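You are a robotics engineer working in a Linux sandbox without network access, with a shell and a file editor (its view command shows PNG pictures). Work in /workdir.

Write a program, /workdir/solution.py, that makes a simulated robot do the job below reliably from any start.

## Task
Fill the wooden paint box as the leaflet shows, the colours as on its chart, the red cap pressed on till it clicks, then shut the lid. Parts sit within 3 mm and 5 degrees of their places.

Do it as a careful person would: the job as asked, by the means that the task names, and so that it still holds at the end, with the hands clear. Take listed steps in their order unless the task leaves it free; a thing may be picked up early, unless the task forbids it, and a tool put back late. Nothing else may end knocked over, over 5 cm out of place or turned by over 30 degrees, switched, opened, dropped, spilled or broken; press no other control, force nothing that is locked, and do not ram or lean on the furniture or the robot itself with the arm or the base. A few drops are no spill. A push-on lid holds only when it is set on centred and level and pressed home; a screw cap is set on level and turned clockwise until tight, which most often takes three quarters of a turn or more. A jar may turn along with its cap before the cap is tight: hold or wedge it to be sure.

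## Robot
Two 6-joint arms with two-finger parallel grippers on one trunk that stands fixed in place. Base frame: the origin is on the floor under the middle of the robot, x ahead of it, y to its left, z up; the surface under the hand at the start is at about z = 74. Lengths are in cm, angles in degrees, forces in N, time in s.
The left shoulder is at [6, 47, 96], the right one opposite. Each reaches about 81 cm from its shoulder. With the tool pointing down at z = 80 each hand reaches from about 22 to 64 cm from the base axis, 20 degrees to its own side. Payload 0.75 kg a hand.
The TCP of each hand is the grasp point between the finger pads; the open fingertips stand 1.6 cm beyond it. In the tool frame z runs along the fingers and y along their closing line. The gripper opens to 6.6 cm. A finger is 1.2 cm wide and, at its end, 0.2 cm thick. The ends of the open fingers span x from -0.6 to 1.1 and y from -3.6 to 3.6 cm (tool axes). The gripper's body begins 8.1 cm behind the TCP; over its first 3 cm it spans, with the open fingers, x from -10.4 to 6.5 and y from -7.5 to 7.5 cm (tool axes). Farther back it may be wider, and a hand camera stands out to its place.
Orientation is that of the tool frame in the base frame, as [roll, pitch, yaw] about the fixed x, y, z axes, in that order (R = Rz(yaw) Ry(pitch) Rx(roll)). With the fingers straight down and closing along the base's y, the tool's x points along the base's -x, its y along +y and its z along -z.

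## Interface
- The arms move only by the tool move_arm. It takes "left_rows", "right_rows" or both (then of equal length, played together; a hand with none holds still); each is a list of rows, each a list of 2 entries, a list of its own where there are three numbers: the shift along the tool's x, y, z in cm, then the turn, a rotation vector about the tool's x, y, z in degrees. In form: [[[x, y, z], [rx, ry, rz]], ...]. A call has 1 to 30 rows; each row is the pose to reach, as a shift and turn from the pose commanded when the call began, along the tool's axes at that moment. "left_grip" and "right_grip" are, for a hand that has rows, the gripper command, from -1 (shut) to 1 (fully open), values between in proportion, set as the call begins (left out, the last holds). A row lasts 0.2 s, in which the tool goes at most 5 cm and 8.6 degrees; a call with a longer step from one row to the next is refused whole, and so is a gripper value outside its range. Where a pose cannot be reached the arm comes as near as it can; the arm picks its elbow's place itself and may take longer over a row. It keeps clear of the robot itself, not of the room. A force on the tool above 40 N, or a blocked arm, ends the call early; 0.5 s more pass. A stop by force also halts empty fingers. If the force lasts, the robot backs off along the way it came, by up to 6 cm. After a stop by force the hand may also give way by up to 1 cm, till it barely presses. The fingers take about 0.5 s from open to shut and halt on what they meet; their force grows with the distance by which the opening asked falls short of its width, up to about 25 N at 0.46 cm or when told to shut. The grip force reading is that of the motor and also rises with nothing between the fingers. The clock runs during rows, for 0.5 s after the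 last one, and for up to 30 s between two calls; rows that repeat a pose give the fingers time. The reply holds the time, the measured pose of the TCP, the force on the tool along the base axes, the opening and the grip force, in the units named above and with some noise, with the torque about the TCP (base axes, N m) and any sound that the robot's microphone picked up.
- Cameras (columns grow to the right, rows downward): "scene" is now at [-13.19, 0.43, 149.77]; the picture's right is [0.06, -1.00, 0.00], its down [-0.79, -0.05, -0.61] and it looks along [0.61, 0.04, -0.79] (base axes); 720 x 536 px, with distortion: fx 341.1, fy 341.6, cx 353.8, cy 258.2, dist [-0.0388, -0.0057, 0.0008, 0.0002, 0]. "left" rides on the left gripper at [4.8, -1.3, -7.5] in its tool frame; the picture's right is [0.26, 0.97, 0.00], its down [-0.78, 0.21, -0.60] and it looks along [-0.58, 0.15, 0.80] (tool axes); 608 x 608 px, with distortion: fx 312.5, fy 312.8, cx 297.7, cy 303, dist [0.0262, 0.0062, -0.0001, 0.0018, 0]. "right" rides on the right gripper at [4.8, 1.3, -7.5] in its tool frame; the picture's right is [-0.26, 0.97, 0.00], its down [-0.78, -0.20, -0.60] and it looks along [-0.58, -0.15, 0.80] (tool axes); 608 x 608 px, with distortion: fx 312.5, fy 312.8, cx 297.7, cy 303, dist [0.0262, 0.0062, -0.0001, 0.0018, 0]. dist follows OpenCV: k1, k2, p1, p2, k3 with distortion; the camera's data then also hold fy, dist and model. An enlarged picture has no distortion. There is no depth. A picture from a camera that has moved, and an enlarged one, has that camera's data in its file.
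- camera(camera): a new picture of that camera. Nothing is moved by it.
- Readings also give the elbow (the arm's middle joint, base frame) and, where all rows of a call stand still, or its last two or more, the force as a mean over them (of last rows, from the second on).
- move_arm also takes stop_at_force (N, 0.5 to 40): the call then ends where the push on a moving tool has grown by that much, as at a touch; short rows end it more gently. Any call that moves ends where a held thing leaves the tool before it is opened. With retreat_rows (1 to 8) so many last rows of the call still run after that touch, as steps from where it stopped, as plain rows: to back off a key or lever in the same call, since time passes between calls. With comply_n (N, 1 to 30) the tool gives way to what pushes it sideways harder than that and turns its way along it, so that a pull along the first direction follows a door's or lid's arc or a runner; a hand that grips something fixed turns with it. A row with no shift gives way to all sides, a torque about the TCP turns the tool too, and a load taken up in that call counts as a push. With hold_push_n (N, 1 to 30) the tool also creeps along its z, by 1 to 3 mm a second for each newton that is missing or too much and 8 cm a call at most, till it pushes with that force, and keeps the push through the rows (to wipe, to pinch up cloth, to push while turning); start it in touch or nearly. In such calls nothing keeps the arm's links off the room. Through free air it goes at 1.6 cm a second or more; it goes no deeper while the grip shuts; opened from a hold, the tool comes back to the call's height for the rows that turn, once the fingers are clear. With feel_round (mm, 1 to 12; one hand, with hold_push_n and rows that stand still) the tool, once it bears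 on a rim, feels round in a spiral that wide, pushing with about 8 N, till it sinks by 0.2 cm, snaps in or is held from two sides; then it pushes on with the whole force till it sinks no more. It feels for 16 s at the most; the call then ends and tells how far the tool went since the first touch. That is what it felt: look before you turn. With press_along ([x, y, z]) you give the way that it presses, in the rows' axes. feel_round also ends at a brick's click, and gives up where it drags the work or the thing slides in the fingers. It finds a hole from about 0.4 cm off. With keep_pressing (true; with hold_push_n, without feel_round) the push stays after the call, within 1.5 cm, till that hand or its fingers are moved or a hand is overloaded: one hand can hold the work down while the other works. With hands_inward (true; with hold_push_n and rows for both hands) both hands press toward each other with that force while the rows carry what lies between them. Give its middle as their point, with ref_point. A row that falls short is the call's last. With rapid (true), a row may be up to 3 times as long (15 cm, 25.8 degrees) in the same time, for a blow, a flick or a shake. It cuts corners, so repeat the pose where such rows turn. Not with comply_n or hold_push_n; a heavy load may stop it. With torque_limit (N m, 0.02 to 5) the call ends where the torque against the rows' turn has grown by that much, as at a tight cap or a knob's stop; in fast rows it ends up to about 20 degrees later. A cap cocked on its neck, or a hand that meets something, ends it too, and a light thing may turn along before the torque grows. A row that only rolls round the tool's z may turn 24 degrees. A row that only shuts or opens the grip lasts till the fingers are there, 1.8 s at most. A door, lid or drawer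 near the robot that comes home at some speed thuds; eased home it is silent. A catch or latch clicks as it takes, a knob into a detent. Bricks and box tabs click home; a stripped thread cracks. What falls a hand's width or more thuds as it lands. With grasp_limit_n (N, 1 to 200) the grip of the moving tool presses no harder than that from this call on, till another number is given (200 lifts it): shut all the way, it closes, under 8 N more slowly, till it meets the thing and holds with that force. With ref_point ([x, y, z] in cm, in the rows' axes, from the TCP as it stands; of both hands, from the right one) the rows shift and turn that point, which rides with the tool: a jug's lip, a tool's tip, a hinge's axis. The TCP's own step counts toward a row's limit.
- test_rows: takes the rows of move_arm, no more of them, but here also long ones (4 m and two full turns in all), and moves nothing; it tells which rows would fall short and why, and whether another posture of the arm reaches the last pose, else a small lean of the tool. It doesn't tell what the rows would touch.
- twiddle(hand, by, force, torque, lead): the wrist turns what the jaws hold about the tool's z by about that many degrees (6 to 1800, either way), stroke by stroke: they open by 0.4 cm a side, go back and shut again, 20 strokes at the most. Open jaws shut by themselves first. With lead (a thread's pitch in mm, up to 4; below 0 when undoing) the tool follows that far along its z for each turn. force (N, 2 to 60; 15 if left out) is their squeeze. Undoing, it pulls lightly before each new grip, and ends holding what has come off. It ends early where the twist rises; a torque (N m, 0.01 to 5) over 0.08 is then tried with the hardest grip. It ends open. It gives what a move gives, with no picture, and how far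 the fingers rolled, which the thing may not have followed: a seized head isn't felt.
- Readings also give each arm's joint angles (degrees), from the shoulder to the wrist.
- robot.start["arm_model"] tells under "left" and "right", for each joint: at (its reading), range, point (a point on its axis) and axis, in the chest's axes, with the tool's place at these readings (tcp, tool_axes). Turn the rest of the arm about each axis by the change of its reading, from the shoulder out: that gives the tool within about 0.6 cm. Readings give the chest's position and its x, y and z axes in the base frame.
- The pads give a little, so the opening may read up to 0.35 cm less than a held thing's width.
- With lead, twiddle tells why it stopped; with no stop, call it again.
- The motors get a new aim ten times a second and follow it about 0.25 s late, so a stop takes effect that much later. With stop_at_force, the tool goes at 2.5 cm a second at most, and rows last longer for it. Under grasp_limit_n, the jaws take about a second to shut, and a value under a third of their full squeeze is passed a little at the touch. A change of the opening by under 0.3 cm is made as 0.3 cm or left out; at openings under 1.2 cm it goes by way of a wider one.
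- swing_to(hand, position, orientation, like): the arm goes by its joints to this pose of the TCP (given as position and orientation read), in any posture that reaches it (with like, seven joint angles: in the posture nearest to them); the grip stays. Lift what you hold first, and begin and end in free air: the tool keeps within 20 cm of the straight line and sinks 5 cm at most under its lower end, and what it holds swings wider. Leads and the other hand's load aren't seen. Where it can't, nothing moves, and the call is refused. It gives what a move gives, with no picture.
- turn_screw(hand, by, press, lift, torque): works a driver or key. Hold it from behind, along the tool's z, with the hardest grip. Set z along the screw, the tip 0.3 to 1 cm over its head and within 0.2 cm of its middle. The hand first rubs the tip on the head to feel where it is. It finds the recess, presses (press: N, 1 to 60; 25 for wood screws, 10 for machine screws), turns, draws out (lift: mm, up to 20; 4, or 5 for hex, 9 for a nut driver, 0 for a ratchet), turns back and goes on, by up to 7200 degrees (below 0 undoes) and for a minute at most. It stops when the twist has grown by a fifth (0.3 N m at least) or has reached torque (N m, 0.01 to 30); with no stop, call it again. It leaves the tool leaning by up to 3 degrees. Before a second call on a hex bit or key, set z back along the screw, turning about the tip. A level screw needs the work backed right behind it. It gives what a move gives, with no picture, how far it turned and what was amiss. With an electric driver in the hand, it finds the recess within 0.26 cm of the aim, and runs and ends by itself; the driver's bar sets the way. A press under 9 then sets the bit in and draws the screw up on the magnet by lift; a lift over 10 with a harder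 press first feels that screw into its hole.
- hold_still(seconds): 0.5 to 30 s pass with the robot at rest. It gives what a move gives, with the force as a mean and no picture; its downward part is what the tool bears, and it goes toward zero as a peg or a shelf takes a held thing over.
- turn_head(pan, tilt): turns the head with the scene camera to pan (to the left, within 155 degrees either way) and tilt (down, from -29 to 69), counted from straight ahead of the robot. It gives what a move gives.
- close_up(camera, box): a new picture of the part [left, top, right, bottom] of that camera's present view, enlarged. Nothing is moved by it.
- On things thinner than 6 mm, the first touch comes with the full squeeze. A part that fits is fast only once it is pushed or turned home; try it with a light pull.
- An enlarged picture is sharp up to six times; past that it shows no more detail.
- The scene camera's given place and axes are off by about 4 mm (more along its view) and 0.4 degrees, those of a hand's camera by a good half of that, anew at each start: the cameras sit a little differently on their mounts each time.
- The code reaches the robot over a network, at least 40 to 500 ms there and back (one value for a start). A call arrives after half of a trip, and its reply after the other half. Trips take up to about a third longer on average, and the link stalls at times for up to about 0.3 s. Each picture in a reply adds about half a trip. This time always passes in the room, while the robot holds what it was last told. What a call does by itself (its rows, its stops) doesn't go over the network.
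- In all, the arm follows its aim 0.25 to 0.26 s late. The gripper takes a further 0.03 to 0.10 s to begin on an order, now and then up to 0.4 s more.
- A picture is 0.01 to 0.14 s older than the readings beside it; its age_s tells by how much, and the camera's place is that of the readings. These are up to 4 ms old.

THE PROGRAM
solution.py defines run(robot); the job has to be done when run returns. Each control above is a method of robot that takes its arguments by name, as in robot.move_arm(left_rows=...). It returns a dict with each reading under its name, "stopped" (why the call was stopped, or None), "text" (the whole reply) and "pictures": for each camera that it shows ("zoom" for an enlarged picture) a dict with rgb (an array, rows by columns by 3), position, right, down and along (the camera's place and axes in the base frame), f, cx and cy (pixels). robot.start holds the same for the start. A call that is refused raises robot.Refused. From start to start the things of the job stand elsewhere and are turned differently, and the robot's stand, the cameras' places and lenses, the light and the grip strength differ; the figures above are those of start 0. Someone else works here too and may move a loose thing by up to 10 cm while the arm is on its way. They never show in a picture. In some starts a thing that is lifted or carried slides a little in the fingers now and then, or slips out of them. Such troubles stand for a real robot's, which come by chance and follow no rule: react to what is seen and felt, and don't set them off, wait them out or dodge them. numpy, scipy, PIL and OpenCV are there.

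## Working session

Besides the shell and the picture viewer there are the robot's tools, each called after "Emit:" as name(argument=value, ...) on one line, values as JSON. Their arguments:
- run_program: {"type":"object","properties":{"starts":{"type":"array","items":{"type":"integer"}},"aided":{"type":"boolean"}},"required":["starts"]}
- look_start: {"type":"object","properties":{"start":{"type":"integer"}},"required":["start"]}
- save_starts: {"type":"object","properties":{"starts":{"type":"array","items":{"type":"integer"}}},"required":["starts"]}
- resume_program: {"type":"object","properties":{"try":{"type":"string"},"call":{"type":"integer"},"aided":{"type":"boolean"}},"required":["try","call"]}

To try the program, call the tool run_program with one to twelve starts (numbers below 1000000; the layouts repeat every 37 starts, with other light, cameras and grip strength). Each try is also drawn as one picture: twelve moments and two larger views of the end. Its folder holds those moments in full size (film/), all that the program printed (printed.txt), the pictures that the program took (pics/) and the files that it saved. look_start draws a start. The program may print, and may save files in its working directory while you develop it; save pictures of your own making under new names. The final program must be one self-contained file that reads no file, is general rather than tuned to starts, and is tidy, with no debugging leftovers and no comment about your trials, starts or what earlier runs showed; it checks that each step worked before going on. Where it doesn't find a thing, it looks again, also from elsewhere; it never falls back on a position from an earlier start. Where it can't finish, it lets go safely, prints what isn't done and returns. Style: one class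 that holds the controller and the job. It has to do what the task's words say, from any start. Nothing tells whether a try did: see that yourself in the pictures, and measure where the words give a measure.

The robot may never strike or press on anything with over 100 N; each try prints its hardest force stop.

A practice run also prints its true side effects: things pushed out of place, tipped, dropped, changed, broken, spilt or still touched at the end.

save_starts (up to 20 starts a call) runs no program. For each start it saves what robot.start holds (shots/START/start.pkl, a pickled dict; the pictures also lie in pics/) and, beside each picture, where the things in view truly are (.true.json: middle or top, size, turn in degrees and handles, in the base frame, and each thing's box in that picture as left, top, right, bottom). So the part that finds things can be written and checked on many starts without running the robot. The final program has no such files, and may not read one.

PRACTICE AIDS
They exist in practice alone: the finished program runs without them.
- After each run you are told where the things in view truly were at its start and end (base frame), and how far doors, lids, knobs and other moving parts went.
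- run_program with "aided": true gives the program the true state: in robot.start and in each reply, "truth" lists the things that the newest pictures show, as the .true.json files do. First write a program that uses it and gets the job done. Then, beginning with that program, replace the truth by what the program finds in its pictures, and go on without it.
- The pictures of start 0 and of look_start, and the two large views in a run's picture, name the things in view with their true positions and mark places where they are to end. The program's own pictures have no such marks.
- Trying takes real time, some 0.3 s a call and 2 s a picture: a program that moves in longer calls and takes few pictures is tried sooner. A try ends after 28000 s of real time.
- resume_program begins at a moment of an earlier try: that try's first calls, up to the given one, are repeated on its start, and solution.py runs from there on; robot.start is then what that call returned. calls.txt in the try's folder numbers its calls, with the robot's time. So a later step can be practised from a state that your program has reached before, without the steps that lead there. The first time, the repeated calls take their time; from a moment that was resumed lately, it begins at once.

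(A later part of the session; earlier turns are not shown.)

```bash
cd /workdir && cat src/30_models.py src/40_parts.py
```

```text
def lid_frame(angle):
    """The lid's frame in the box's: on the hinge, y toward the back of the shut lid, z its top."""
    return pose((0, BOX_WIDTH / 2, 0), turn(X, -angle))


def pocket_outlines():
    """Corners of the straight-sided pockets."""
    shapes = {name: rectangle(*POCKETS[name]) for name in POCKETS if name not in ('pot', 'brush')}
    a, b, c, d = rectangle(*POCKETS['brush'])
    e, f, g, h = rectangle(*FINGER_RECESS)
    shapes['brush'] = [a, (e[0], a[1]), e, f, (f[0], a[1]), b, c, (g[0], c[1]), g, h, (h[0], c[1]), d]
    return shapes


def deck_edges(eye, filled=(), step=0.25):
    """The edges of the box's lower half that show from the eye, but for the filled pockets' rims."""
    edges = [outline(corners, 0, 1, step=step) for name, corners in pocket_outlines().items()
             if name not in filled]
    if 'pot' not in filled:
        edges.append(ring(*POCKETS['pot'][:2], 0, POCKETS['pot'][2] / 2, 1, int(10 / step)))
    rim = outline(rectangle(0, 0, BOX_LENGTH, BOX_WIDTH), 0, -1, step=step)
    edges = np.vstack(edges + [rim[rim[:, 1] < BOX_WIDTH / 2 - 0.1]])
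    lid = lid_frame(LID_OPEN) @ pose((0, -BOX_WIDTH / 2, 0))
    return edges[~behind(edges[:, :3], eye, lid, (BOX_LENGTH, BOX_WIDTH, LID_DEPTH), 0.1)]


def box_blocks(box, angle=LID_OPEN):
    """The box's lower half and its lid as blocks."""
    return [(box @ pose((0, 0, -BOX_HEIGHT)), (BOX_LENGTH, BOX_WIDTH, BOX_HEIGHT)),
            (box @ lid_frame(angle) @ pose((0, -BOX_WIDTH / 2, 0)), (BOX_LENGTH, BOX_WIDTH + 0.6, LID_DEPTH))]


def lid_walls(box, angle):
    """The hollow lid as blocks: its panel, its front wall and its side walls."""
    lid = box @ lid_frame(angle) @ pose((0, -BOX_WIDTH / 2, 0))
    sides = [(lid @ pose((side * BOX_LENGTH / 2, 0, 0)), (1.6, BOX_WIDTH, LID_DEPTH)) for side in (-1, 1)]
    return sides + [(lid @ pose((0, 0, LID_DEPTH - 0.8)), (BOX_LENGTH, BOX_WIDTH, 1.2)),
                    (lid @ pose((0, -BOX_WIDTH / 2 - 0.2, 0)), (BOX_LENGTH, 2.0, LID_DEPTH))]


def tab_hold(angle, azimuth, lean):
    """The tool's pose in the box's frame that pinches the lid's tab, the wrist leaning to the front."""
    R = leaning(azimuth, lean if azimuth == 270 else -lean)
    return tips_at(carry(lid_frame(angle), TAB), R) @ pose(0.55 * Z)


def plinth():
    """The block that the arms stand on."""
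    return pose((PLINTH_FRONT - 40, 0, PLINTH_TOP - 20)), (80, 200, 20)


def finger_section(back, opening, side):
    """Corners of a finger's cross-section this far behind its tip, in the tool frame."""
    inner, outer = opening / 2 + 0.09 * back, opening / 2 + 0.14 + 0.44 * back
    low, high = TIP[0] - 0.5 - 0.35 * back, TIP[0] + 0.5 + 0.2 * back
    return np.array([[x, side * y, TIP[2] - back] for x, y in ((low, inner), (high, inner), (high, outer), (low, outer))])


def finger_edges(eye):
    """The outline of the open fingers' ends as the hand's camera sees it."""
    edges = []
    for side in (-1, 1):
        tip, root = finger_section(0, FULL_OPENING, side), finger_section(3.2, FULL_OPENING, side)
        edges += [line(tip[2], root[2], step=0.1), line(tip[0], root[0], step=0.1), line(tip[0], tip[1], step=0.05)]
    return np.vstack(edges)


def gripper_points(opening):
    """Points on the fingers and points on the gripper's body, in the tool frame."""
    sections = [finger_section(back, opening, side) for side in (-1, 1) for back in (0, 0.4, 0.8, 1.3, 2, 3, 4.5, 6.5)]
    fingers = np.vstack(sections + [(s + np.roll(s, 1, 0)) / 2 for s in sections])

    def grid(xs, ys, zs):
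        return np.stack(np.meshgrid(xs, ys, zs), -1).reshape(-1, 3)

    return fingers, np.vstack([grid(np.linspace(-3.3, 3.3, 5), np.linspace(-7.5, 7.5, 7), [-8.1, -9.6, -11]),
                               grid([-10.4, -8, -5.5], [-2.5, 0, 2.5], [-10, -13, -15.5]),
                               grid([4, 6.5], [-2.6, 0, 2.6], [-7, -9.5]),
                               grid([-3.5, 3.5], [-3.5, 0, 3.5], [-13.5, -16, -18.5, -21, -23.5])])


def finger_shapes(tool, opening):
    """The corners of the convex pieces that the fingers are made of."""
    shapes = []
    for side in (-1, 1):
        shapes.append(np.vstack([finger_section(back, opening, side) for back in (0, 7.5)]))
        shapes.append([[x, side * (opening / 2 + y), z] for x in (-1, 2.3) for y in (1.2, 4) for z in (-3.4, -6)])
    return [carry(tool, shape) for shape in shapes]


def mask_of(view, shapes):
    """Where convex shapes hide the picture."""
    mask = np.zeros(view.image.shape[:2], np.float32)
    for points in shapes:
        hull = cv2.convexHull(pixels(view, points).astype(np.float32))
        cv2.fillConvexPoly(mask, np.rint(hull).astype(np.int32), 1.0)
    return cv2.dilate(mask, np.ones((2 * int(1 + view.focal[0] / 300) + 1,) * 2, np.uint8))


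def pinches():
    """Where the fingers can take hold of the empty box: the tips' place, the azimuths, the span."""
    sites = [((POCKETS[name][0], POCKETS[name][1]), (90, -90), 3.3) for name in COLOURS[1:5] + COLOURS[7:11]]
    sites += [((-11.575, y), (90, -90), 3.85) for y in (4.35, -0.95)]
    return sites + [((POCKETS[name][0], -5.2), (0, 180), 4.6) for name in COLOURS[6:] + ['pad']]


def tips_at(point, R):
    """The tool's pose with these axes that has its fingertips at the point."""
    return pose(point, R) @ pose(-TIP)


def solid(profile, core=(0, 0), frame=np.eye(4), step=0.08, crease=0.6):
    """The edge model of a body whose level sections lie a radius outside a core rectangle.

    The profile runs from the underside's middle to the top's: rows of radius, height and the
    shade of the surface up to the next row (1 light, -1 dark, 0 either).
    """
    radius, height, shade = np.array(profile, float).T
    angles = np.radians(np.add.outer(np.arange(4) * 90, np.linspace(0, 90, 13)).ravel())
    out = np.column_stack([np.cos(angles), np.sin(angles), 0 * angles])
    centres = np.repeat([(i * core[0], j * core[1], 0) for i, j in ((1, 1), (-1, 1), (-1, -1), (1, -1))], 13, 0)
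    corners = centres + radius[:, None, None] * out + height[:, None, None] * Z
    middle = unit(out + np.roll(out, -1, 0))
    normals = unit(np.diff(height)[:, None, None] * middle - np.diff(radius)[:, None, None] * Z)
    shades = np.broadcast_to(shade[:-1, None, None], normals.shape)
    rings = [corners[1:-1], np.roll(corners, -1, 1)[1:-1], normals[:-1], normals[1:], shades[:-1], shades[1:]]
    ribs = [corners[:-1], corners[1:], np.roll(normals, 1, 1), normals, shades, shades]
    table = np.vstack([np.stack(edges, 2).reshape(-1, 6, 3) for edges in (rings, ribs)])
    ends = np.cumsum(norm(table[:, 1] - table[:, 0]))
    marks = np.arange(step / 2, ends[-1], step)
    index = np.searchsorted(ends, marks)
    start, end, normal1, normal2, shade1, shade2 = table[index].transpose(1, 0, 2)
    along = unit(end - start)
    points = end - (ends[index] - marks)[:, None] * along
    outward = unit(normal1 + normal2)
    marked = (shade1 != shade2)[:, 0] | ((normal1 * normal2).sum(1) < crease)
    onward = np.cross(outward, along) * np.sign(shade2 - shade1)

    def edges(eye):
        sight = unit(carry(inv(frame), eye) - points)
        front1, front2 = (normal1 * sight).sum(1) > 0, (normal2 * sight).sum(1) > 0
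        lighter = np.where((front1 & front2)[:, None], onward, -outward * np.where(front1[:, None], shade1, shade2))
        probes = points + np.array([0.3, 0.7, 1.2])[:, None, None] * sight
        hidden = (norm(np.maximum(np.abs(probes[..., :2]) - core, 0))
                  < np.interp(probes[..., 2], height, radius, 0, 0) - 0.05).any(0)
        shown = ((front1 != front2) | front1 & marked) & ~hidden
        return moved(frame, np.column_stack([points, along, lighter])[shown])

    return edges


def block(size, place, step):
    """The edge model of a block that stands on a place."""
    return solid([(0, 0, 0), (0.05, 0, 0), (0.05, size[2], 0), (0, size[2], 0)],
                 (size[0] / 2 - 0.05, size[1] / 2 - 0.05), pose(place), step)


LID_PIECES = (block((BOX_LENGTH, BOX_WIDTH, LID_DEPTH), (0, -BOX_WIDTH / 2, 0), 0.2),
              block((TAB_WIDTH, 1.2, 0.3), (0, -BOX_WIDTH - 0.6, 0.95), 0.1))


def lid_edges(eye):
    return np.vstack([piece(eye) for piece in LID_PIECES])


def lying(radius):
    """The frame of a round part that lies along x."""
    return pose(radius * Z, turn(Y, 90))


def with_wells(body):
    """The mixing dish's edges: its body's and the rims of its two oval wells."""
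    well = ring(0, 0, 1.7, 1.0, count=60) * np.tile([1.36, 1.25, 1], 3)
    wells = np.vstack([moved(pose(x * X), well) for x in (-1.55, 1.55)])
    return lambda eye: np.vstack([body(eye), wells]) if eye[2] > 3 else body(eye)


def on_top(colours, *points):
    """Marks on a part's upper side."""
    return [(np.array(point), Z, colours) for point in points]


def round_about(colours, size, under=None):
    """Marks in the middle of a part's sides, and on its underside."""
    sides = [(way * size / 2 + size[2] / 2 * Z, way, colours) for way in (X, Y, -X, -Y)]
    return sides + [(y * size[1] * Y, -Z, under or colours) for y in (-0.25, 0.25)]


def pan(paints):
    """A paint pan that holds one of these paints."""
    size = (2.4, 3.8, 1.7)
    return Record(size=size, period=180, azimuths=SQUARE, pinch=1.25, force=200, bite=0.3, play=0.05,
                  marks=on_top(paints, (0, -1, 1.7), (0, 1, 1.7)) + round_about(WHITE, size),
                  edges=solid([(0, 0, 0), (0.16, 0, 0), (0.16, 1.7, 1), (0.06, 1.7, -1), (0, 1.7, 0)], (1.04, 1.74)))


PAINTS = dict(yellow=(238, 203, 41), orange=(220, 118, 46), red=(195, 56, 53), pink=(228, 141, 170),
              purple=(117, 73, 158), blue=(57, 76, 190), teal=(51, 152, 152), green=(74, 145, 60),
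              beige=(212, 174, 133), brown=(108, 66, 47), grey=(140, 141, 147), black=(51, 50, 50))
WHITE, CREAM = ((250, 250, 250),), ((250, 245, 228),)
BLACK, STEEL = ((56, 55, 58),), ((70, 71, 76), (130, 132, 138))
FOAM, RED = ((243, 203, 114), (235, 175, 90)), ((180, 52, 45), (230, 85, 85), (246, 130, 130))
SQUARE, ROUND = (0, 90, 180, 270), range(0, 360, 30)
LEANS = np.arange(-135, 136, 7.5)
ANY_PAN = pan(tuple(PAINTS.values()))
PARTS = {name: pan((paint,)) for name, paint in PAINTS.items()}
PARTS['pot'] = Record(size=(3.2, 3.2, 2.0), period=30, azimuths=ROUND, pinch=0.85, force=200, bite=0.3, play=0.05,
                      marks=on_top(STEEL, (0, -0.6, 2), (0, 0.6, 2)) + round_about(STEEL + ((170, 140, 105), (120, 150, 135)), (3.2, 3.2, 1.6)),
                      edges=solid([(0, 0, 0), (1.6, 0, 0), (1.6, 1.3, 0), (1.4, 1.3, 0), (1.4, 1.84, 0),
                                   (1.29, 2, 0), (0, 2, 0)], crease=0.95))
PARTS['pad'] = Record(size=(2.6, 3.8, 1.9), period=180, azimuths=SQUARE, pinch=1.05, force=4, bite=0.45, play=0.05,
                      marks=on_top(FOAM, (0, -1.1, 1.9), (0, 1.1, 1.9)) + round_about(FOAM, (2.6, 3.8, 1.9)),
                      edges=solid([(0, 0, 0), (0.15, 0.04, 0), (0.26, 0.15, 0), (0.3, 0.3, 0), (0.3, 1.6, 0),
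                                   (0.26, 1.75, 0), (0.15, 1.86, 0), (0, 1.9, 0), (-0.1, 1.9, 0)], (1.0, 1.6)))
PARTS['dish'] = Record(size=(6.6, 3.8, 1.7), period=180, azimuths=(0, 180), pinch=1.15, force=200, bite=0.3, play=0.05,
                       marks=on_top(WHITE, (0, 1.3, 1.7), (0, -1.3, 1.7), (2.7, 1.3, 1.7), (-2.7, -1.3, 1.7))
                       + round_about(WHITE, (6.6, 3.8, 1.7)),
                       edges=with_wells(solid([(0, 0, 1), (0.03, 0, 1), (0.03, 1.7, 1), (0, 1.7, 1)], (3.27, 1.87))))
PARTS['cap'] = Record(size=(3.3, 3.3, 1.0), period=30, azimuths=ROUND, pinch=0.35, force=200, bite=0.3, play=0.05,
                      marks=on_top(RED, (1, 0, 1), (-0.5, 0.9, 1), (-0.5, -0.9, 1)) + round_about(RED, (3.3, 3.3, 1.0)),
                      edges=solid([(0, 0, 0), (1.655, 0, 0), (1.655, 0.92, 0), (1.56, 1.02, 0.1), (0, 1.02, 0)]))
PARTS['vial'] = Record(size=(6.0, 1.8, 1.8), period=360, azimuths=(0, 180), pinch=0.6, force=200, bite=0.55, play=0.2,
                       marks=on_top(CREAM, (-1.6, 0, 1.7), (0, 0, 1.7)) + on_top(STEEL, (2.4, 0, 1.7)),
                       edges=solid([(0, -3, 0), (0.79, -3, 0), (0.91, -2.85, 0), (0.92, -2.21, 1), (0.92, 0.61, 0),
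                                    (0.9, 1.1, 0), (0.77, 1.69, -1), (0.89, 1.69, -1), (0.89, 2.93, -1), (0.82, 3, -1),
                                    (0, 3, 0)], frame=lying(0.9)))
PARTS['brush'] = Record(size=(15.4, 1.15, 1.15), period=360, azimuths=(0, 180), pinch=0.3, force=200, bite=0.65, play=0.2,
                        marks=on_top(BLACK, (-3, 0, 0.6), (2, 0, 0.6)) + on_top(WHITE + CREAM, (4, 0, 0.9))
                        + on_top(((82, 63, 54),), (6, 0, 0.6)),
                        edges=solid([(0, -7.7, -1), (0.37, -7.7, -1), (0.52, -5, -1), (0.56, -2, -1), (0.58, 2.97, 0),
                                     (0.53, 5, -1), (0.5, 5.9, -1), (0.29, 6.8, -1), (0.03, 7.7, 0)],
                                    frame=lying(0.575), step=0.15))


def marks_at(part, T):
    """The marks of a part that lies at T, darker where they face away from the sky."""
    marks = []
    for point, normal, colours in part.marks:
        light = 1.0 if T[2, :3] @ normal > 0.6 else 0.55
        marks.append((carry(T, point), T[:3, :3] @ normal, tuple(tuple(light * np.array(c)) for c in colours)))
    return marks


def discord(view, part, T):
    """How far the picture's colours are from those of the marks of a part that lies at T."""
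    offs = []
    for point, _, colours in facing(marks_at(part, T), view.pose[:3, 3]):
        patch = pixels(view, [[point + (x, y, 0) for x, y in product((-0.1, 0, 0.1), repeat=2)]])
        if showing(view, patch).all():
            offs.append(min(0.6, unlike(np.median(sample(view.image, patch)[0], 0), colours)))
    return np.mean(offs or [0.3])


def leeway(part, shifts, tilt, yaw):
    """How far a part may be off, without the turn that a round one doesn't show."""
    turns = (tilt * (part.period != 360), tilt, yaw * (part.period != 30))
    return freedom(pose(part.size[2] / 2 * Z), shifts, turns)


def resting(part, R):
    """The pose of a part with these axes that touches level ground, with its middle over the origin."""
    return pose(np.abs(R[2]) @ part.size / 2 * Z, R) @ pose(-part.size[2] / 2 * Z)


def attitudes(part):
    """The ways in which a part may lie on level ground: upright, upside down, on a side."""
    if part.period == 360:
        return [np.eye(4)]
    sides = [axis for axis, length in ((X, part.size[1]), (Y, part.size[0])) if length < 2.5 * part.size[2]]
    return [resting(part, R) for R in [np.eye(3), turn(X, 180)] + [turn(axis, 90) for axis in sides[:1 + (part.period != 30)]]]


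def askew(part):
    """The ways in which a part may lean on a board's edge."""
    axes = {30: [X], 180: [X, Y], 360: []}[part.period]
    return [raised(resting(part, turn(axis, degrees)), -0.5) for axis in axes for degrees in (15, 30)]


def guesses_of(view, area, part, rest, count):
    """The likeliest poses in an area of a part that lies in an attitude."""
    span = part.period if abs(rest[2, 2]) > 0.99 else 360
    found = search(view, lambda eye: moved(rest, part.edges(carry(inv(rest), eye))[::3]), area, TABLE + 0.5,
                   np.arange(0, span, 30 if span == 30 else min(7.5, 45 / part.size[0])), 6, count,
                   marks_at(part, rest), carry(rest, hull_points(part.size))[:, 2].max())
    return [Record(pose=guess.pose @ rest, score=guess.score, view=view) for guess in found]


def sightings(tiles, part, rest, count, taken):
    """The likeliest poses in tiles (view, area) of parts of one shape and attitude, but for those on the taken blocks."""
    guesses = [guess for tile in tiles for guess in guesses_of(*tile, part, rest, count)]
    found, middle = [], part.size[2] / 2 * Z
    level = inv(rest) @ pose(carry(rest, middle))
    for guess in sorted(guesses, key=lambda guess: -guess.score):
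        spot, view = carry(guess.pose, middle), guess.view
        if len(found) == count or gap(spot[None], taken) < 0.4 or any(norm(seen.spot - spot) < 2 for seen in found):
            continue
        seen = fit(view, guess.pose, part.edges, freedom(level, (0.2, 0.2, 0.1), (0, 0, 3)))
        if seen.met < 0.8:
            tilted = fit(view, seen.pose, part.edges, leeway(part, 0.2, 10, 5))
            seen = tilted if tilted.met > seen.met + 0.1 else seen
        shown = showing(view, pixels(view, [carry(seen.pose, hull_points(part.size))])).mean()
        rarity = np.interp(tilt_of(rest), (0, 15, 30, 90), (0, 0.06, 0.08, 0.25))
        found.append(Record(pose=seen.pose, spot=carry(seen.pose, middle), view=view,
                            merit=seen.met * shown + guess.score - rarity))
    return found


def rolls_of(part, T):
    """The poses that look like T: a part that lies on its round side may be rolled."""
    if part.period != 360:
        return [T]
    across = unit(np.cross(Z, T[:3, 0]))
    middle = part.size[2] / 2 * Z
    level = pose(carry(T, middle), np.column_stack([T[:3, 0], across, np.cross(T[:3, 0], across)]))
    return [level @ pose(R=turn(X, roll)) @ pose(-middle) for roll in range(-30, 31, 6)]


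def grasp_of(part, azimuth, lean):
    """The tool's pose in a part's frame."""
    height = part.pinch if abs(lean) < 90 else part.size[2] - part.pinch
    return tips_at(height * Z, leaning(azimuth, lean))


def width_in(part, grasp):
    """How wide a part is between the fingers."""
    return part.size[0] if part.period == 30 else part.size[np.abs(grasp[:3, 1]).argmax()]


def seat_of(name):
    """A part's pose in the box's frame once it is in its place."""
    if name == 'cap':
        return seat_of('pot') @ pose((PARTS['pot'].size[2] - NECK_HEIGHT) * Z)
    return pose((*POCKETS[name][:2], -POCKET_DEPTH))


def way_of(name, corner):
    """The level direction in which a part is pushed to find the side of its place."""
    way = np.array([corner[0], corner[1] * (PARTS[name].period != 360), 0.0])
    return unit(way) if PARTS[name].period == 30 else way


def low_corner(name, corner):
    """The point of a part that goes first: a corner that finds the pocket's wall, or the cap's side that hooks the neck."""
    return way_of(name, corner) * PARTS[name].size * (-0.5 if name == 'cap' else 0.5)


def depth_of(name):
    return NECK_HEIGHT if name == 'cap' else POCKET_DEPTH


def entry(name, corner, shift, depth, share=1.0):
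    """A part's pose in the box's frame on its way in: shifted toward its stop, one corner at a depth, tilted by a share."""
    part, low = PARTS[name], low_corner(name, corner)
    rise = 0.6 if name == 'cap' else part.bite + 0.1
    tilt = turn(np.cross(Z, 2 * low * rise / np.square(part.size)), np.degrees(share))
    return seat_of(name) @ pose(shift * way_of(name, corner) + (depth_of(name) - depth) * Z) @ about(low, tilt)


def misfit(name, off):
    """How far a part that is off its seat by this pose lies beyond its play, or sticks up."""
    part = PARTS[name]
    rim = np.array(list(product((-0.5, 0.5), (-0.5, 0.5), [0]))) * part.size
    aside = carry(off, part.size[2] / 2 * Z)[:2]
    return max(np.abs(aside).max() - part.play, np.abs(carry(off, rim)[:, 2]).max() / 1.5)
```

```bash
cd /workdir && cat src/20_fit.py; cat exp/common.py exp/full.py tools/off.py tools/build.sh tools/ed.py
```

```text
def view_of(picture):
    """A picture with its lens and with the camera's pose as it is read."""
    axes = np.column_stack([picture['right'], picture['down'], picture['along']])
    image = np.asarray(picture['rgb'], np.float32)
    return Record(image=image, hidden=np.zeros(image.shape[:2], np.float32),
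                  pose=pose(picture['position'], Rotation.from_matrix(axes).as_matrix()),
                  focal=np.array([picture['f'], picture.get('fy', picture['f'])]),
                  centre=np.array([picture['cx'], picture['cy']]),
                  dist=np.asarray(picture.get('dist', np.zeros(5)), float))


def project(view, points):
    """Pixels of points that are given in the camera's frame."""
    depth = np.maximum(points[..., 2], 0.2)
    x, y = np.clip(points[..., 0] / depth, -2, 2), np.clip(points[..., 1] / depth, -2, 2)
    k1, k2, p1, p2 = view.dist[:4]
    r2 = np.minimum(x * x + y * y, 3.0)
    gain = 1 + k1 * r2 + k2 * r2 * r2
    return np.stack([x * gain + 2 * p1 * x * y + p2 * (r2 + 2 * x * x),
                     y * gain + 2 * p2 * x * y + p1 * (r2 + 2 * y * y)], -1) * view.focal + view.centre


def pixels(view, points):
    """Pixels of points that are given in the base frame."""
    return project(view, carry(inv(view.pose), points))


def sample(image, uv):
    uv = np.asarray(uv, np.float32)
    return cv2.remap(image, uv[..., 0], uv[..., 1], cv2.INTER_LINEAR, borderMode=cv2.BORDER_REPLICATE)


def inside(view, uv, border=3):
    height, width = view.image.shape[:2]
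    return ((uv >= border) & (uv < np.array([width, height]) - border - 1)).all(-1)


def showing(view, uv):
    """Which pixels lie in the picture and behind nothing that is known to hide it."""
    return inside(view, uv) & (sample(view.hidden, uv) < 0.5)


def line(a, b, lighter=(0, 0, 0), step=0.25, gap=0.15):
    """Samples along an edge: rows of place, direction and the side that looks lighter, if known."""
    a, b = np.asarray(a, float), np.asarray(b, float)
    length = norm(b - a)
    shares = np.linspace(gap, length - gap, max(2, int(length / step))) / length
    rest = np.tile(np.r_[(b - a) / length, lighter], (len(shares), 1))
    return np.column_stack([a + shares[:, None] * (b - a), rest])


def outline(corners, z, outward=0, **spacing):
    """Edges of a level anticlockwise polygon; outward is 1 if it is lighter outside, -1 if inside."""
    corners = [np.array([x, y, z]) for x, y in corners]
    return np.vstack([line(a, b, outward * np.cross(unit(b - a), Z), **spacing)
                      for a, b in zip(corners, corners[1:] + corners[:1])])


def rectangle(x, y, length, width):
    return [(x + i * length / 2, y + j * width / 2) for i, j in ((-1, -1), (1, -1), (1, 1), (-1, 1))]


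def ring(x, y, z, radius, outward=0, count=40):
    a = np.arange(count) * 2 * np.pi / count
    out = np.column_stack([np.cos(a), np.sin(a), 0 * a])
    return np.column_stack([radius * out + [x, y, z], np.cross(Z, out), outward * out])


def moved(T, edges):
    return np.column_stack([carry(T, edges[:, :3]), edges[:, 3:6] @ T[:3, :3].T, edges[:, 6:9] @ T[:3, :3].T])


def behind(points, eye, T, size, margin=0.0):
    """Which points are hidden from the eye by a block that stands on the pose T."""
    half = np.asarray(size) / 2
    a, b = carry(inv(T), eye) - half * Z, carry(inv(T), points) - half * Z
    way = np.where(np.abs(b - a) < 1e-9, 1e-9, b - a)
    t1, t2 = (-half - margin - a) / way, (half + margin - a) / way
    near, far = np.minimum(t1, t2).max(-1), np.maximum(t1, t2).min(-1)
    return (near < far) & (near < 1) & (far > 0)


def freedom(frame, shifts, turns):
    """How far a thing may be off: shifts along and turns about a frame's axes, as twists (v, w)."""
    origin, axes = frame[:3, 3], frame[:3, :3].T
    twists = [np.r_[axis * s, 0, 0, 0] for axis, s in zip(axes, np.broadcast_to(shifts, 3)) if s]
    for axis, degrees in zip(axes, np.broadcast_to(turns, 3)):
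        if degrees:
            w = axis * np.radians(degrees)
            twists.append(np.r_[np.cross(origin, w), w])
    return np.array(twists)


def edge_scan(view, T, edges, twists, reach, stride):
    """Contrast across each model edge, and how many pixels each twist moves that edge."""
    C = inv(view.pose) @ T
    points = carry(C, edges[:, :3])
    uv = project(view, points)

    def image_way(ways):
        return (project(view, points + 0.01 * ways @ C[:3, :3].T) - uv) / 0.01

    along = unit(image_way(edges[:, 3:6]))
    across = along[:, ::-1] * [1, -1]
    lighter = np.sign((image_way(edges[:, 6:9]) * across).sum(1))
    gain = np.column_stack([(image_way(t[:3] + np.cross(t[3:], edges[:, :3])) * across).sum(1)
                            for t in twists])
    offsets = np.arange(-reach - 1, reach + 2) * stride
    spots = uv[:, None] + offsets[:, None] * across[:, None]
    image = cv2.GaussianBlur(view.image, (0, 0), 0.7 * stride)
    strip = sum(sample(image, spots + k * stride * along[:, None]) for k in (-2, -1, 0, 1, 2)) / 5
    slope = (strip[:, 2:] - strip[:, :-2]) / (strip[:, 1:-1].mean(2, keepdims=True) / 2 + 60)
    signed = slope.mean(2) * lighter[:, None]
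    contrast = np.where(lighter[:, None] == 0, norm(slope) / np.sqrt(3), np.maximum(signed, -0.25 * signed))
    valid = showing(view, spots[:, 1:-1])
    return contrast * valid, gain, valid[:, reach] & (points[:, 2] > 0.5)


def fit(view, guess, model, twists, slop=1.0):
    """Pose at which a model's edges lie on the picture's edges.

    model(eye) gives the edges that show from that place in its frame; twists, in that frame too,
    tell how far off the guess may be. The result tells the share of the edges that were met
    within slop pixels.
    """
    rng = np.random.default_rng(0)
    state = np.zeros(len(twists))
    result = Record(pose=guess, met=0.0, count=0)

    def scan(reach, stride):
        T = guess @ twisted(state @ twists)
        edges = model(carry(inv(T), view.pose[:3, 3]))
        if len(edges) < 8:
            return None
        contrast, gain, shown = edge_scan(view, T, edges, twists, reach, stride)
        return (contrast[shown], gain[shown], edges[shown]) if shown.sum() >= 8 else None

    first = scan(2, 1)
    if first is None:
        return result
    span = np.percentile(norm(first[1]), 80)
    scale = 1.0
    while span * scale > 1.2:
        stride = max(1.0, span * scale / 10)
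        found = scan(32, stride)
        if found is None:
            return result
        contrast, gain, _ = found
        keep = rng.permutation(len(gain))[:350]
        contrast, gain = contrast[keep], gain[keep] / stride
        score = (contrast / (contrast + 0.06)).astype(np.float32)
        rows = np.arange(len(gain))
        mean, root = np.zeros(len(state)), scale * np.eye(len(state))
        for blur in (2.5, 2.0, 1.5, 1.2, 1.0, 1.0):
            soft = cv2.GaussianBlur(score, (0, 0), blur, sigmaY=0.01)
            soft = np.pad(soft - soft.mean(1, keepdims=True), ((0, 0), (1, 1)))
            tries = mean + rng.standard_normal((1500, len(state))) @ root.T
            total = soft[rows, np.clip(np.rint(tries @ gain.T).astype(int) + 33, 0, 66)].sum(1)
            best = tries[np.argsort(0.4 * ((tries + state) ** 2).sum(1) - total)[:40]]
            mean = best[:12].mean(0)
            root = np.linalg.cholesky(1.3 * np.cov(best.T).reshape(len(state), -1) + 1e-5 * np.eye(len(state)))
        state = state + mean
        scale *= 0.3
    for reach, limit in ((6, 4.0), (4, 2.5), (3, 1.6), (3, 1.3)):
        found = scan(reach, 1)
        if found is None:
            return result
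        contrast, gain, edges = found
        rows, steps = np.arange(len(gain)), np.arange(1 - reach, reach)
        middle = contrast[:, 1:-1]
        peaks = middle * ((middle >= contrast[:, :-2]) & (middle > contrast[:, 2:]) & (contrast[:, :-2] > 0))
        k = (np.sqrt(peaks) * np.exp(-0.5 * (steps / limit) ** 2)).argmax(1)
        before, peak, after = contrast[rows, k], contrast[rows, k + 1], contrast[rows, k + 2]
        miss = steps[k] + np.clip(0.5 * (before - after) / np.minimum(before - 2 * peak + after, -1e-6), -1, 1)
        trust = np.clip((peaks[rows, k] - 0.015) / 0.06, 0, 1)
        change = np.zeros(len(state))
        for _ in range(5):
            rest = miss - gain @ change
            w = trust / (1 + (2.5 * rest / limit) ** 2) ** 2
            normal = gain.T @ (gain * w[:, None]) + np.eye(len(state))
            change = np.linalg.solve(normal, gain.T @ (w * miss) - state)
        state = state + change
    met = (trust > 0.15) & (np.abs(rest) < slop)
    return Record(pose=guess @ twisted(state @ twists), met=met.mean(), count=int(met.sum()), edges=edges, hit=met)


def best_fit(view, model, tries, enough, slop=1.0):
    """The best of several fits from a guess with its twists; the first that meets enough edges will do."""
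    best = None
    for guess, twists in tries:
        found = fit(view, guess, model, twists, slop)
        best = found if best is None or found.met > best.met + 0.03 else best
        if best.met > enough:
            break
    return best


def plan_view(view, area, z, scale):
    """A picture redrawn from above on a level plane: its points, its colours and what shows."""
    xs, ys = np.arange(area[0], area[1], 1 / scale), np.arange(area[2], area[3], 1 / scale)
    points = np.stack(np.broadcast_arrays(xs[:, None], ys, float(z)), -1)
    uv = pixels(view, points)
    density = view.focal[0] / norm(points.mean((0, 1)) - view.pose[:3, 3]) / scale
    return points, sample(cv2.GaussianBlur(view.image, (0, 0), 0.3 + 0.35 * density), uv), showing(view, uv)


def edge_maps(image, shown):
    """For 16 directions, how well each spot fits an edge that is lighter that way, then any edge."""
    level = np.log(image + 30)
    dx, dy = (cv2.Sobel(level, cv2.CV_32F, i, 1 - i).transpose(2, 0, 1).copy() / 4 for i in (0, 1))
    slopes = [dx * float(np.cos(a)) + dy * float(np.sin(a)) for a in np.arange(8) * np.pi / 8]
    sizes = [np.sqrt((slope * slope).sum(0)) for slope in slopes]
    signed, plain = [], []
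    for k in range(16):
        across, along = sizes[k % 8], sizes[(k + 4) % 8]
        scale = shown / (across + along + 0.25)
        signed.append((np.maximum(slopes[k % 8].sum(0) * (0.58 if k < 8 else -0.58), 0) - along / 2) * scale)
        plain.append((across - along) * scale)
    return [cv2.GaussianBlur(m, (0, 0), 0.7) for m in signed + plain]


def tone(colours):
    """Colours as their shares of red, green and blue, and their brightness with less weight."""
    level = np.float32(colours).sum(-1, keepdims=True) + 30
    return np.concatenate([3 * (np.float32(colours) + 10) / level, 0.28 * np.log(level)], -1)


def unlike(colours, choices):
    """How far colours are from the nearest of some choices."""
    tones = tone(colours)
    return np.min([norm(tones - choice) for choice in tone(choices)], 0)


def facing(marks, eye):
    """The marks (point, normal, colours that it may have) that show well from the eye."""
    return [mark for mark in marks if unit(eye - mark[0]) @ mark[1] > 0.3]


def search(view, model, area, z, yaws, scale, count=3, marks=(), above=0.0):
    """Poses at the height z at which a model's edges and marks best match the picture, the best first."""
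    eye, level = view.pose[:3, 3], z + above
    middle = np.array([(area[0] + area[1]) / 2, (area[2] + area[3]) / 2, z])

    def shadow(points):
        return (eye + (points - eye) * ((level - eye[2]) / (points[:, 2:] - eye[2])) - middle)[:, :2] * scale

    templates, palettes = [], list({colours for _, _, colours in marks})
    for yaw in yaws:
        T = flat(*middle, yaw)
        edges = moved(T, model(carry(inv(T), eye)))
        spots = shadow(edges[:, :3])
        across = (shadow(edges[:, :3] + 0.01 * edges[:, 3:6]) - spots)[:, ::-1] * [1, -1]
        lighter = np.sign(((shadow(edges[:, :3] + 0.01 * edges[:, 6:]) - spots) * across).sum(1))
        way = np.rint(np.arctan2(across[:, 1], across[:, 0]) * 8 / np.pi) + 8 * (lighter < 0)
        rows = [np.column_stack([spots, way % 16 + 16 * (lighter == 0)])]
        rows += [np.c_[shadow(carry(T, [point])), 32 + palettes.index(colours)]
                 for point, _, colours in facing(marks, carry(inv(T), eye))]
        templates.append(np.rint(np.vstack(rows)).astype(int))
    border = max(np.abs(t[:, :2]).max(initial=0) for t in templates) + 1
    points, image, shown = plan_view(view, np.add(area, np.array([-1, 1, -1, 1]) * border / scale), level, scale)
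    maps = edge_maps(image, shown)
    for colours in palettes:
        likely = np.exp(-(unlike(image, colours) / 0.3) ** 2)
        maps.append(cv2.GaussianBlur(np.where(shown, 0.25 + 0.75 * likely, 0.5), (0, 0), 0.15 * scale))
    core = np.s_[border:-border, border:-border]
    rows, columns = shown[core].shape
    scores = np.zeros((len(yaws), rows, columns), np.float32)
    for score, template in zip(scores, templates):
        for i, j, k in template + [border, border, 0]:
            (np.add if k < 32 else np.multiply)(score, maps[k][i:i + rows, j:j + columns], out=score)
        score /= max(len(template), 20)
    best, found = scores.max(0), []
    for _ in range(count):
        i, j = np.unravel_index(best.argmax(), best.shape)
        found.append(Record(pose=flat(*points[core][i, j, :2], z, yaws[scores[:, i, j].argmax()]), score=best[i, j]))
        cv2.circle(best, (int(j), int(i)), int(2 * scale), -1, -1)
    return found



import pickle, time, base64, zlib
np.set_printoptions(precision=2,suppress=True,linewidth=200)
def show(T): return f"{T[:3,3]} {np.round(rotvec(T),1)}"
class J(PaintBoxJob):
    n=0
    def truth(s,name):
        t=[t for t in s.state.get('truth',[]) if name in t['name']]
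        return t[0] if t else None
    def t(s): return s.state['clock']
    def dump(s,f):
        pickle.dump({k:v for k,v in vars(s).items() if k not in('robot','state','lenses','log')},open(f,'wb'))
    def say(s,*a):
        open('log.txt','a').write(f"{s.t():6.1f} #{s.n} "+' '.join(str(x) for x in a)+'\n')
    def call(s,control,**a):
        r=PaintBoxJob.call(s,control,**a); s.n+=1
        if r.get('stopped'): s.say('STOP',control,r['stopped'])
        for l in r['text'].split(chr(10)):
            if 'heard' in l: s.say('SOUND',l)
        return r
    def send(s,hand,aims,opening=None,**o):
        q0=s.angles(hand); a0=backward(hand,s.arms[hand].aim)
        try: return PaintBoxJob.send(s,hand,aims,opening,**o)
        finally:
            import sys
            f=sys._getframe(1); who=[]
            for _ in range(4): who.append(f.f_code.co_name); f=f.f_back
            pickle.dump((s.n,hand,who,q0,a0,[backward(hand,T) for T in aims[-4:]],s.angles(hand),s.arms[hand].load,s.state[hand+'_contact_force']),open('moves.pkl','ab'))
    def note(s,kind,name,*a):
        if kind in('sight','load','box','seated'):
            view,f,guess=a; d=inv(guess)@f.pose
            s.say(kind,name,show(d),'met %.2f n %d'%(f.met,f.count),'disc %.2f'%discord(view,PARTS[name],f.pose) if name in PARTS else '', 'tilt %.0f'%tilt_of(f.pose) if tilt_of(f.pose)>8 else '')
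            pickle.dump((kind,name,{k:v for k,v in vars(view).items() if k not in('image','hidden')},guess,f.pose,s.box,list(s.placed),{h:s.opening(h) for h in HANDS}),open('notes.pkl','ab'))
            im=view.image.clip(0,255).astype(np.uint8)[...,::-1].copy()
            if hasattr(f,'edges'):
                for p,h in zip(pixels(view,carry(f.pose,f.edges[:,:3])),f.hit): cv2.circle(im,tuple(int(x) for x in np.rint(p*8)),10,(0,255,0) if h else (0,0,255),-1,cv2.LINE_AA,3)
            cv2.imwrite(f'n{s.n:04d}_{kind}_{name}.jpg',im)
        elif kind=='stage':
            hand,what,corner=a; T=inv(s.box)@s.tool(hand)@inv(s.arms[hand].grasp); d=inv(seat_of(name))@T
            low=low_corner(name,corner)
            s.say(what,name,corner,'corner',carry(d,low)-low-[0,0,depth_of(name)],'rot',np.round(rotvec(d),1),'F',s.state[hand+'_contact_force'],'w',s.opening(hand),'q',s.angles(hand).round(0),'trim',s.arms[hand].trim)
        elif kind=='plan':
            p=a[0]; g=p.grasp; s.say('PLAN',name,p.hand,'az %.0f lean %.0f'%(np.degrees(np.arctan2(g[1,1],g[0,1]))+90,-np.degrees(np.arcsin(g[2,0]))),'cost %.1f'%p.cost,'stage',None if p.place is None else p.place[:2,3])
        elif kind=='merit':
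            for n in name:
                o=sorted((o for o in a[0] if o[1]==n),key=lambda o:-o[0])[:3]
                if o and o[0][0]<.75: s.say(kind,n,*['%.2f %s tilt %.0f |'%(m,f.spot,tilt_of(f.pose)) for m,_,f in o])
        elif kind=='done': s.dump(f'state_{s.n}_{name}.pkl')
        elif kind=='grip': s.say(kind,name,show(a[0]))
        else: s.say(kind,name,*a)
def resumed(robot,blob):
    st=dict(robot.start); pics={}
    for c in ('scene','left','right'): r=robot.camera(camera=c); pics[c]=r['pictures'][c]
    st.update(r); st['pictures']=pics
    class R:
        start=st
        def __getattr__(s,k): return getattr(robot,k)
    j=J(R()); vars(j).update(pickle.loads(zlib.decompress(base64.b64decode(blob))))
    return j
def run(robot):
    J(robot).work()
from d import *
def offline(f,s=8):
    class R: start=pickle.load(open(f'shots/{s}/start.pkl','rb'))
    j=PaintBoxJob(R()); vars(j).update(pickle.load(open(f,'rb'))); j.home=j.home if j.home is not None else j.box
    return j
#!/bin/bash
# build.sh [experiment file]: joins the parts into solution.py
cd /workdir; cat src/*.py > lib.py; cp lib.py solution.py
if [ -n "$1" ]; then cat "$@" >> solution.py; fi
python3 -c "import ast;ast.parse(open('solution.py').read())"
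def sub(f,a,b):
    s=open(f).read(); assert s.count(a)==1,(f,a,s.count(a)); open(f,'w').write(s.replace(a,b))
def span(f,a,b,new):
    s=open(f).read(); i=s.index(a); j=s.index(b,i); open(f,'w').write(s[:i]+new+s[j:])
J='src/60_job.py'; P='src/40_parts.py'; M='src/30_models.py'; F='src/20_fit.py'; G='src/10_geom.py'; H='src/00_head.py'
```

```bash
cd /workdir && ls runs | tail -8; ls runs/030* | head -30; ls runs/030*/* | grep -v jpg | head -80; cat tools/d.py; cat shots/9/pics/*scene*.true.json | head -c 2500
```

```text
027_start49
027_start60
028_start60
029_start60
030_start108
030_start110
030_start114
030_start120
runs/030_start108:
calls.txt
film
film.png
log.txt
moves.pkl
n0066_box_box.jpg
n0071_box_box.jpg
n0098_sight_yellow.jpg
n0101_sight_yellow.jpg
n0111_box_box.jpg
n0111_load_yellow.jpg
n0126_box_box.jpg
n0126_seated_yellow.jpg
n0131_sight_orange.jpg
n0134_sight_orange.jpg
n0142_box_box.jpg
n0142_load_orange.jpg
n0157_box_box.jpg
n0157_seated_orange.jpg
n0160_sight_red.jpg
n0163_sight_red.jpg
n0170_box_box.jpg
n0170_load_red.jpg
n0186_box_box.jpg
n0186_seated_red.jpg
n0191_sight_pink.jpg
n0195_sight_pink.jpg
n0198_sight_pink.jpg
n0208_box_box.jpg
runs/030_start108/calls.txt
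runs/030_start108/film.png
runs/030_start108/log.txt
runs/030_start108/moves.pkl
runs/030_start108/notes.pkl
runs/030_start108/printed.txt
runs/030_start108/solution.py
runs/030_start108/state_1012_black.pkl
runs/030_start108/state_126_yellow.pkl
runs/030_start108/state_157_orange.pkl
runs/030_start108/state_186_red.pkl
runs/030_start108/state_224_pink.pkl
runs/030_start108/state_290_purple.pkl
runs/030_start108/state_360_blue.pkl
runs/030_start108/state_390_teal.pkl
runs/030_start108/state_417_green.pkl
runs/030_start108/state_445_beige.pkl
runs/030_start108/state_475_brown.pkl
runs/030_start108/state_503_grey.pkl
runs/030_start108/state_687_black.pkl
runs/030_start108/state_734_pot.pkl
runs/030_start108/state_760_pad.pkl
runs/030_start108/state_789_dish.pkl
runs/030_start108/state_818_cap.pkl
runs/030_start108/state_849_vial.pkl
runs/030_start108/state_884_brush.pkl
runs/030_start108/state_95_ready.pkl
runs/030_start110/calls.txt
runs/030_start110/film.png
runs/030_start110/log.txt
runs/030_start110/moves.pkl
runs/030_start110/notes.pkl
runs/030_start110/printed.txt
runs/030_start110/solution.py
runs/030_start110/state_119_yellow.pkl
runs/030_start110/state_173_orange.pkl
runs/030_start110/state_225_red.pkl
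runs/030_start110/state_386_pink.pkl
runs/030_start110/state_401_purple.pkl
runs/030_start110/state_415_blue.pkl
runs/030_start110/state_446_teal.pkl
runs/030_start110/state_479_green.pkl
runs/030_start110/state_495_beige.pkl
runs/030_start110/state_528_brown.pkl
runs/030_start110/state_561_grey.pkl
runs/030_start110/state_597_black.pkl
runs/030_start110/state_627_pot.pkl
runs/030_start110/state_655_pad.pkl
runs/030_start110/state_682_dish.pkl
runs/030_start110/state_713_cap.pkl
runs/030_start110/state_742_vial.pkl
runs/030_start110/state_777_brush.pkl
runs/030_start110/state_816_orange.pkl
runs/030_start110/state_820_red.pkl
runs/030_start110/state_835_purple.pkl
runs/030_start110/state_849_blue.pkl
runs/030_start110/state_863_beige.pkl
runs/030_start110/state_86_ready.pkl
runs/030_start114/calls.txt
runs/030_start114/film.png
runs/030_start114/log.txt
runs/030_start114/moves.pkl
runs/030_start114/notes.pkl
runs/030_start114/printed.txt
runs/030_start114/solution.py
runs/030_start114/state_125_yellow.pkl
runs/030_start114/state_157_orange.pkl
runs/030_start114/state_185_red.pkl
runs/030_start114/state_217_pink.pkl
runs/030_start114/state_243_purple.pkl
runs/030_start114/state_274_blue.pkl
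runs/030_start114/state_303_teal.pkl
runs/030_start114/state_332_green.pkl
runs/030_start114/state_382_beige.pkl
runs/030_start114/state_411_brown.pkl
runs/030_start114/state_437_grey.pkl
runs/030_start114/state_467_black.pkl
runs/030_start114/state_499_pot.pkl
runs/030_start114/state_526_pad.pkl
runs/030_start114/state_555_dish.pkl
import sys; sys.path[:0]=['/workdir','/workdir/tools']
from u import load, save, json, pickle, Image
from lib import *
import time, glob, os
def V(f): return view_of(load(f))
def draw(view,res,im=None,sc=1):
    if im is None: im=cv2.resize(view.image,None,fx=sc,fy=sc,interpolation=cv2.INTER_CUBIC).clip(0,255).astype(np.uint8)
    if hasattr(res,'edges'):
        uv=pixels(view,carry(res.pose,res.edges[:,:3]))
        for p,h in zip(uv,res.hit): cv2.circle(im,tuple(int(a) for a in np.rint(((p+.5)*sc-.5)*8)),8,(0,255,0) if h else (255,0,0),-1,cv2.LINE_AA,3)
    return im
def sheet(ims,n,f='view/a.png',sc=1):
    if sc!=1: ims=[cv2.resize(a,None,fx=sc,fy=sc,interpolation=cv2.INTER_AREA) for a in ims]
    H=max(a.shape[0] for a in ims);W=max(a.shape[1] for a in ims); n=min(n,len(ims))
    o=np.zeros((-(-len(ims)//n)*H,n*W,3),np.uint8)
    for i,a in enumerate(ims): o[i//n*H:i//n*H+a.shape[0],i%n*W:i%n*W+a.shape[1]]=np.clip(a,0,255)
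    save(f,o)
def show(T): return f"{T[:3,3]} rot {rotvec(T)}"
def HV(run,n,hand,st,opening=6.6):
    v=V(glob.glob(f'runs/{run}/pics/{n:03d}_*.png')[0][:-4]); arm=st['arms'][hand]
    v.angles=backward(hand,v.pose@inv(arm.camera)); v.tool=true_pose(hand,arm.errors,v.angles); v.pose=v.tool@arm.mount@arm.camera
    v.hidden=mask_of(v,finger_shapes(v.tool,opening)); return v
import lib; lib.show=show
{"time_s": 0.0, "things": [{"name": "wooden paint box", "centre": [49.5, -14.6, 74.8], "size": [27.0, 15.0, 1.7], "yaw": 16.0, "tilt": 0, "foot_top_z": [74.0, 75.7], "box": [275, 193, 373, 281]}, {"name": "yellow paint pan", "centre": [32.6, 9.0, 75.2], "size": [2.4, 3.8, 1.7], "yaw": -92.0, "tilt": 0, "foot_top_z": [74.4, 76.1], "box": [240, 298, 253, 317]}, {"name": "orange paint pan", "centre": [56.6, 29.3, 74.8], "size": [2.4, 3.8, 1.7], "yaw": -126.0, "tilt": 0, "foot_top_z": [74.0, 75.7], "box": [151, 247, 168, 263]}, {"name": "red paint pan", "centre": [46.4, 9.1, 75.2], "size": [2.4, 3.8, 1.7], "yaw": -87.0, "tilt": 0, "foot_top_z": [74.4, 76.1], "box": [232, 254, 245, 271]}, {"name": "pink paint pan", "centre": [32.6, 14.8, 75.2], "size": [2.4, 3.8, 1.7], "yaw": -93.0, "tilt": 0, "foot_top_z": [74.4, 76.1], "box": [216, 305, 229, 324]}, {"name": "purple paint pan", "centre": [54.0, 14.7, 75.2], "size": [2.4, 3.8, 1.7], "yaw": -41.0, "tilt": 0, "foot_top_z": [74.4, 76.1], "box": [205, 241, 223, 255]}, {"name": "blue paint pan", "centre": [36.2, 22.6, 75.2], "size": [2.4, 3.8, 1.7], "yaw": 76.0, "tilt": 0, "foot_top_z": [74.4, 76.1], "box": [180, 302, 196, 319]}, {"name": "teal paint pan", "centre": [38.7, 16.2, 75.2], "size": [2.4, 3.8, 1.7], "yaw": 79.0, "tilt": 0, "foot_top_z": [74.4, 76.1], "box": [207, 286, 220, 304]}, {"name": "green paint pan", "centre": [39.5, 9.0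, 75.2], "size": [2.4, 3.8, 1.7], "yaw": -90.0, "tilt": 0, "foot_top_z": [74.4, 76.1], "box": [237, 275, 250, 294]}, {"name": "beige paint pan", "centre": [53.3, 9.1, 75.2], "size": [2.4, 3.8, 1.7], "yaw": -85.0, "tilt": 0, "foot_top_z": [74.4, 76.1], "box": [229, 236, 242, 252]}, {"name": "brown paint pan", "centre": [42.6, 22.1, 75.2], "size": [2.4, 3.8, 1.7], "yaw": 49.0, "tilt": 0, "foot_top_z": [74.4, 76.1], "box": [179, 280, 198, 297]}, {"name": "grey paint pan", "centre": [46.4, 14.9, 75.2], "size": [2.4, 3.8, 1.7], "yaw": -83.0, "tilt": 0, "foot_top_z": [74.4, 76.1], "box": [210, 260, 224, 278]}, {"name": "black paint pan", "centre": [27.4, 29.5, 74.8], "size": [2.4, 3.8, 1.7], "yaw": -161.0, "tilt": 0, "foot_top_z": [74.0, 75.7], "box": [149, 344, 172, 363]}, {"name": "mixing dish", "centre": [42.6, -53.9, 74.8], "size": [6.6, 3.8, 1.7], "yaw": -17.0, "tilt": 0, "foot_top_z": [74.0, 75.7], "box": [451, 207, 469, 227]}, {"name": "lifting pad", "centre": [46.2, -43.8, 75.7], "size": [2.6, 3.8, 1.9], "yaw": -57.0, "tilt": 0, "foot_top_z": [74.8, 76.7], "box": [415, 208, 431, 2
```

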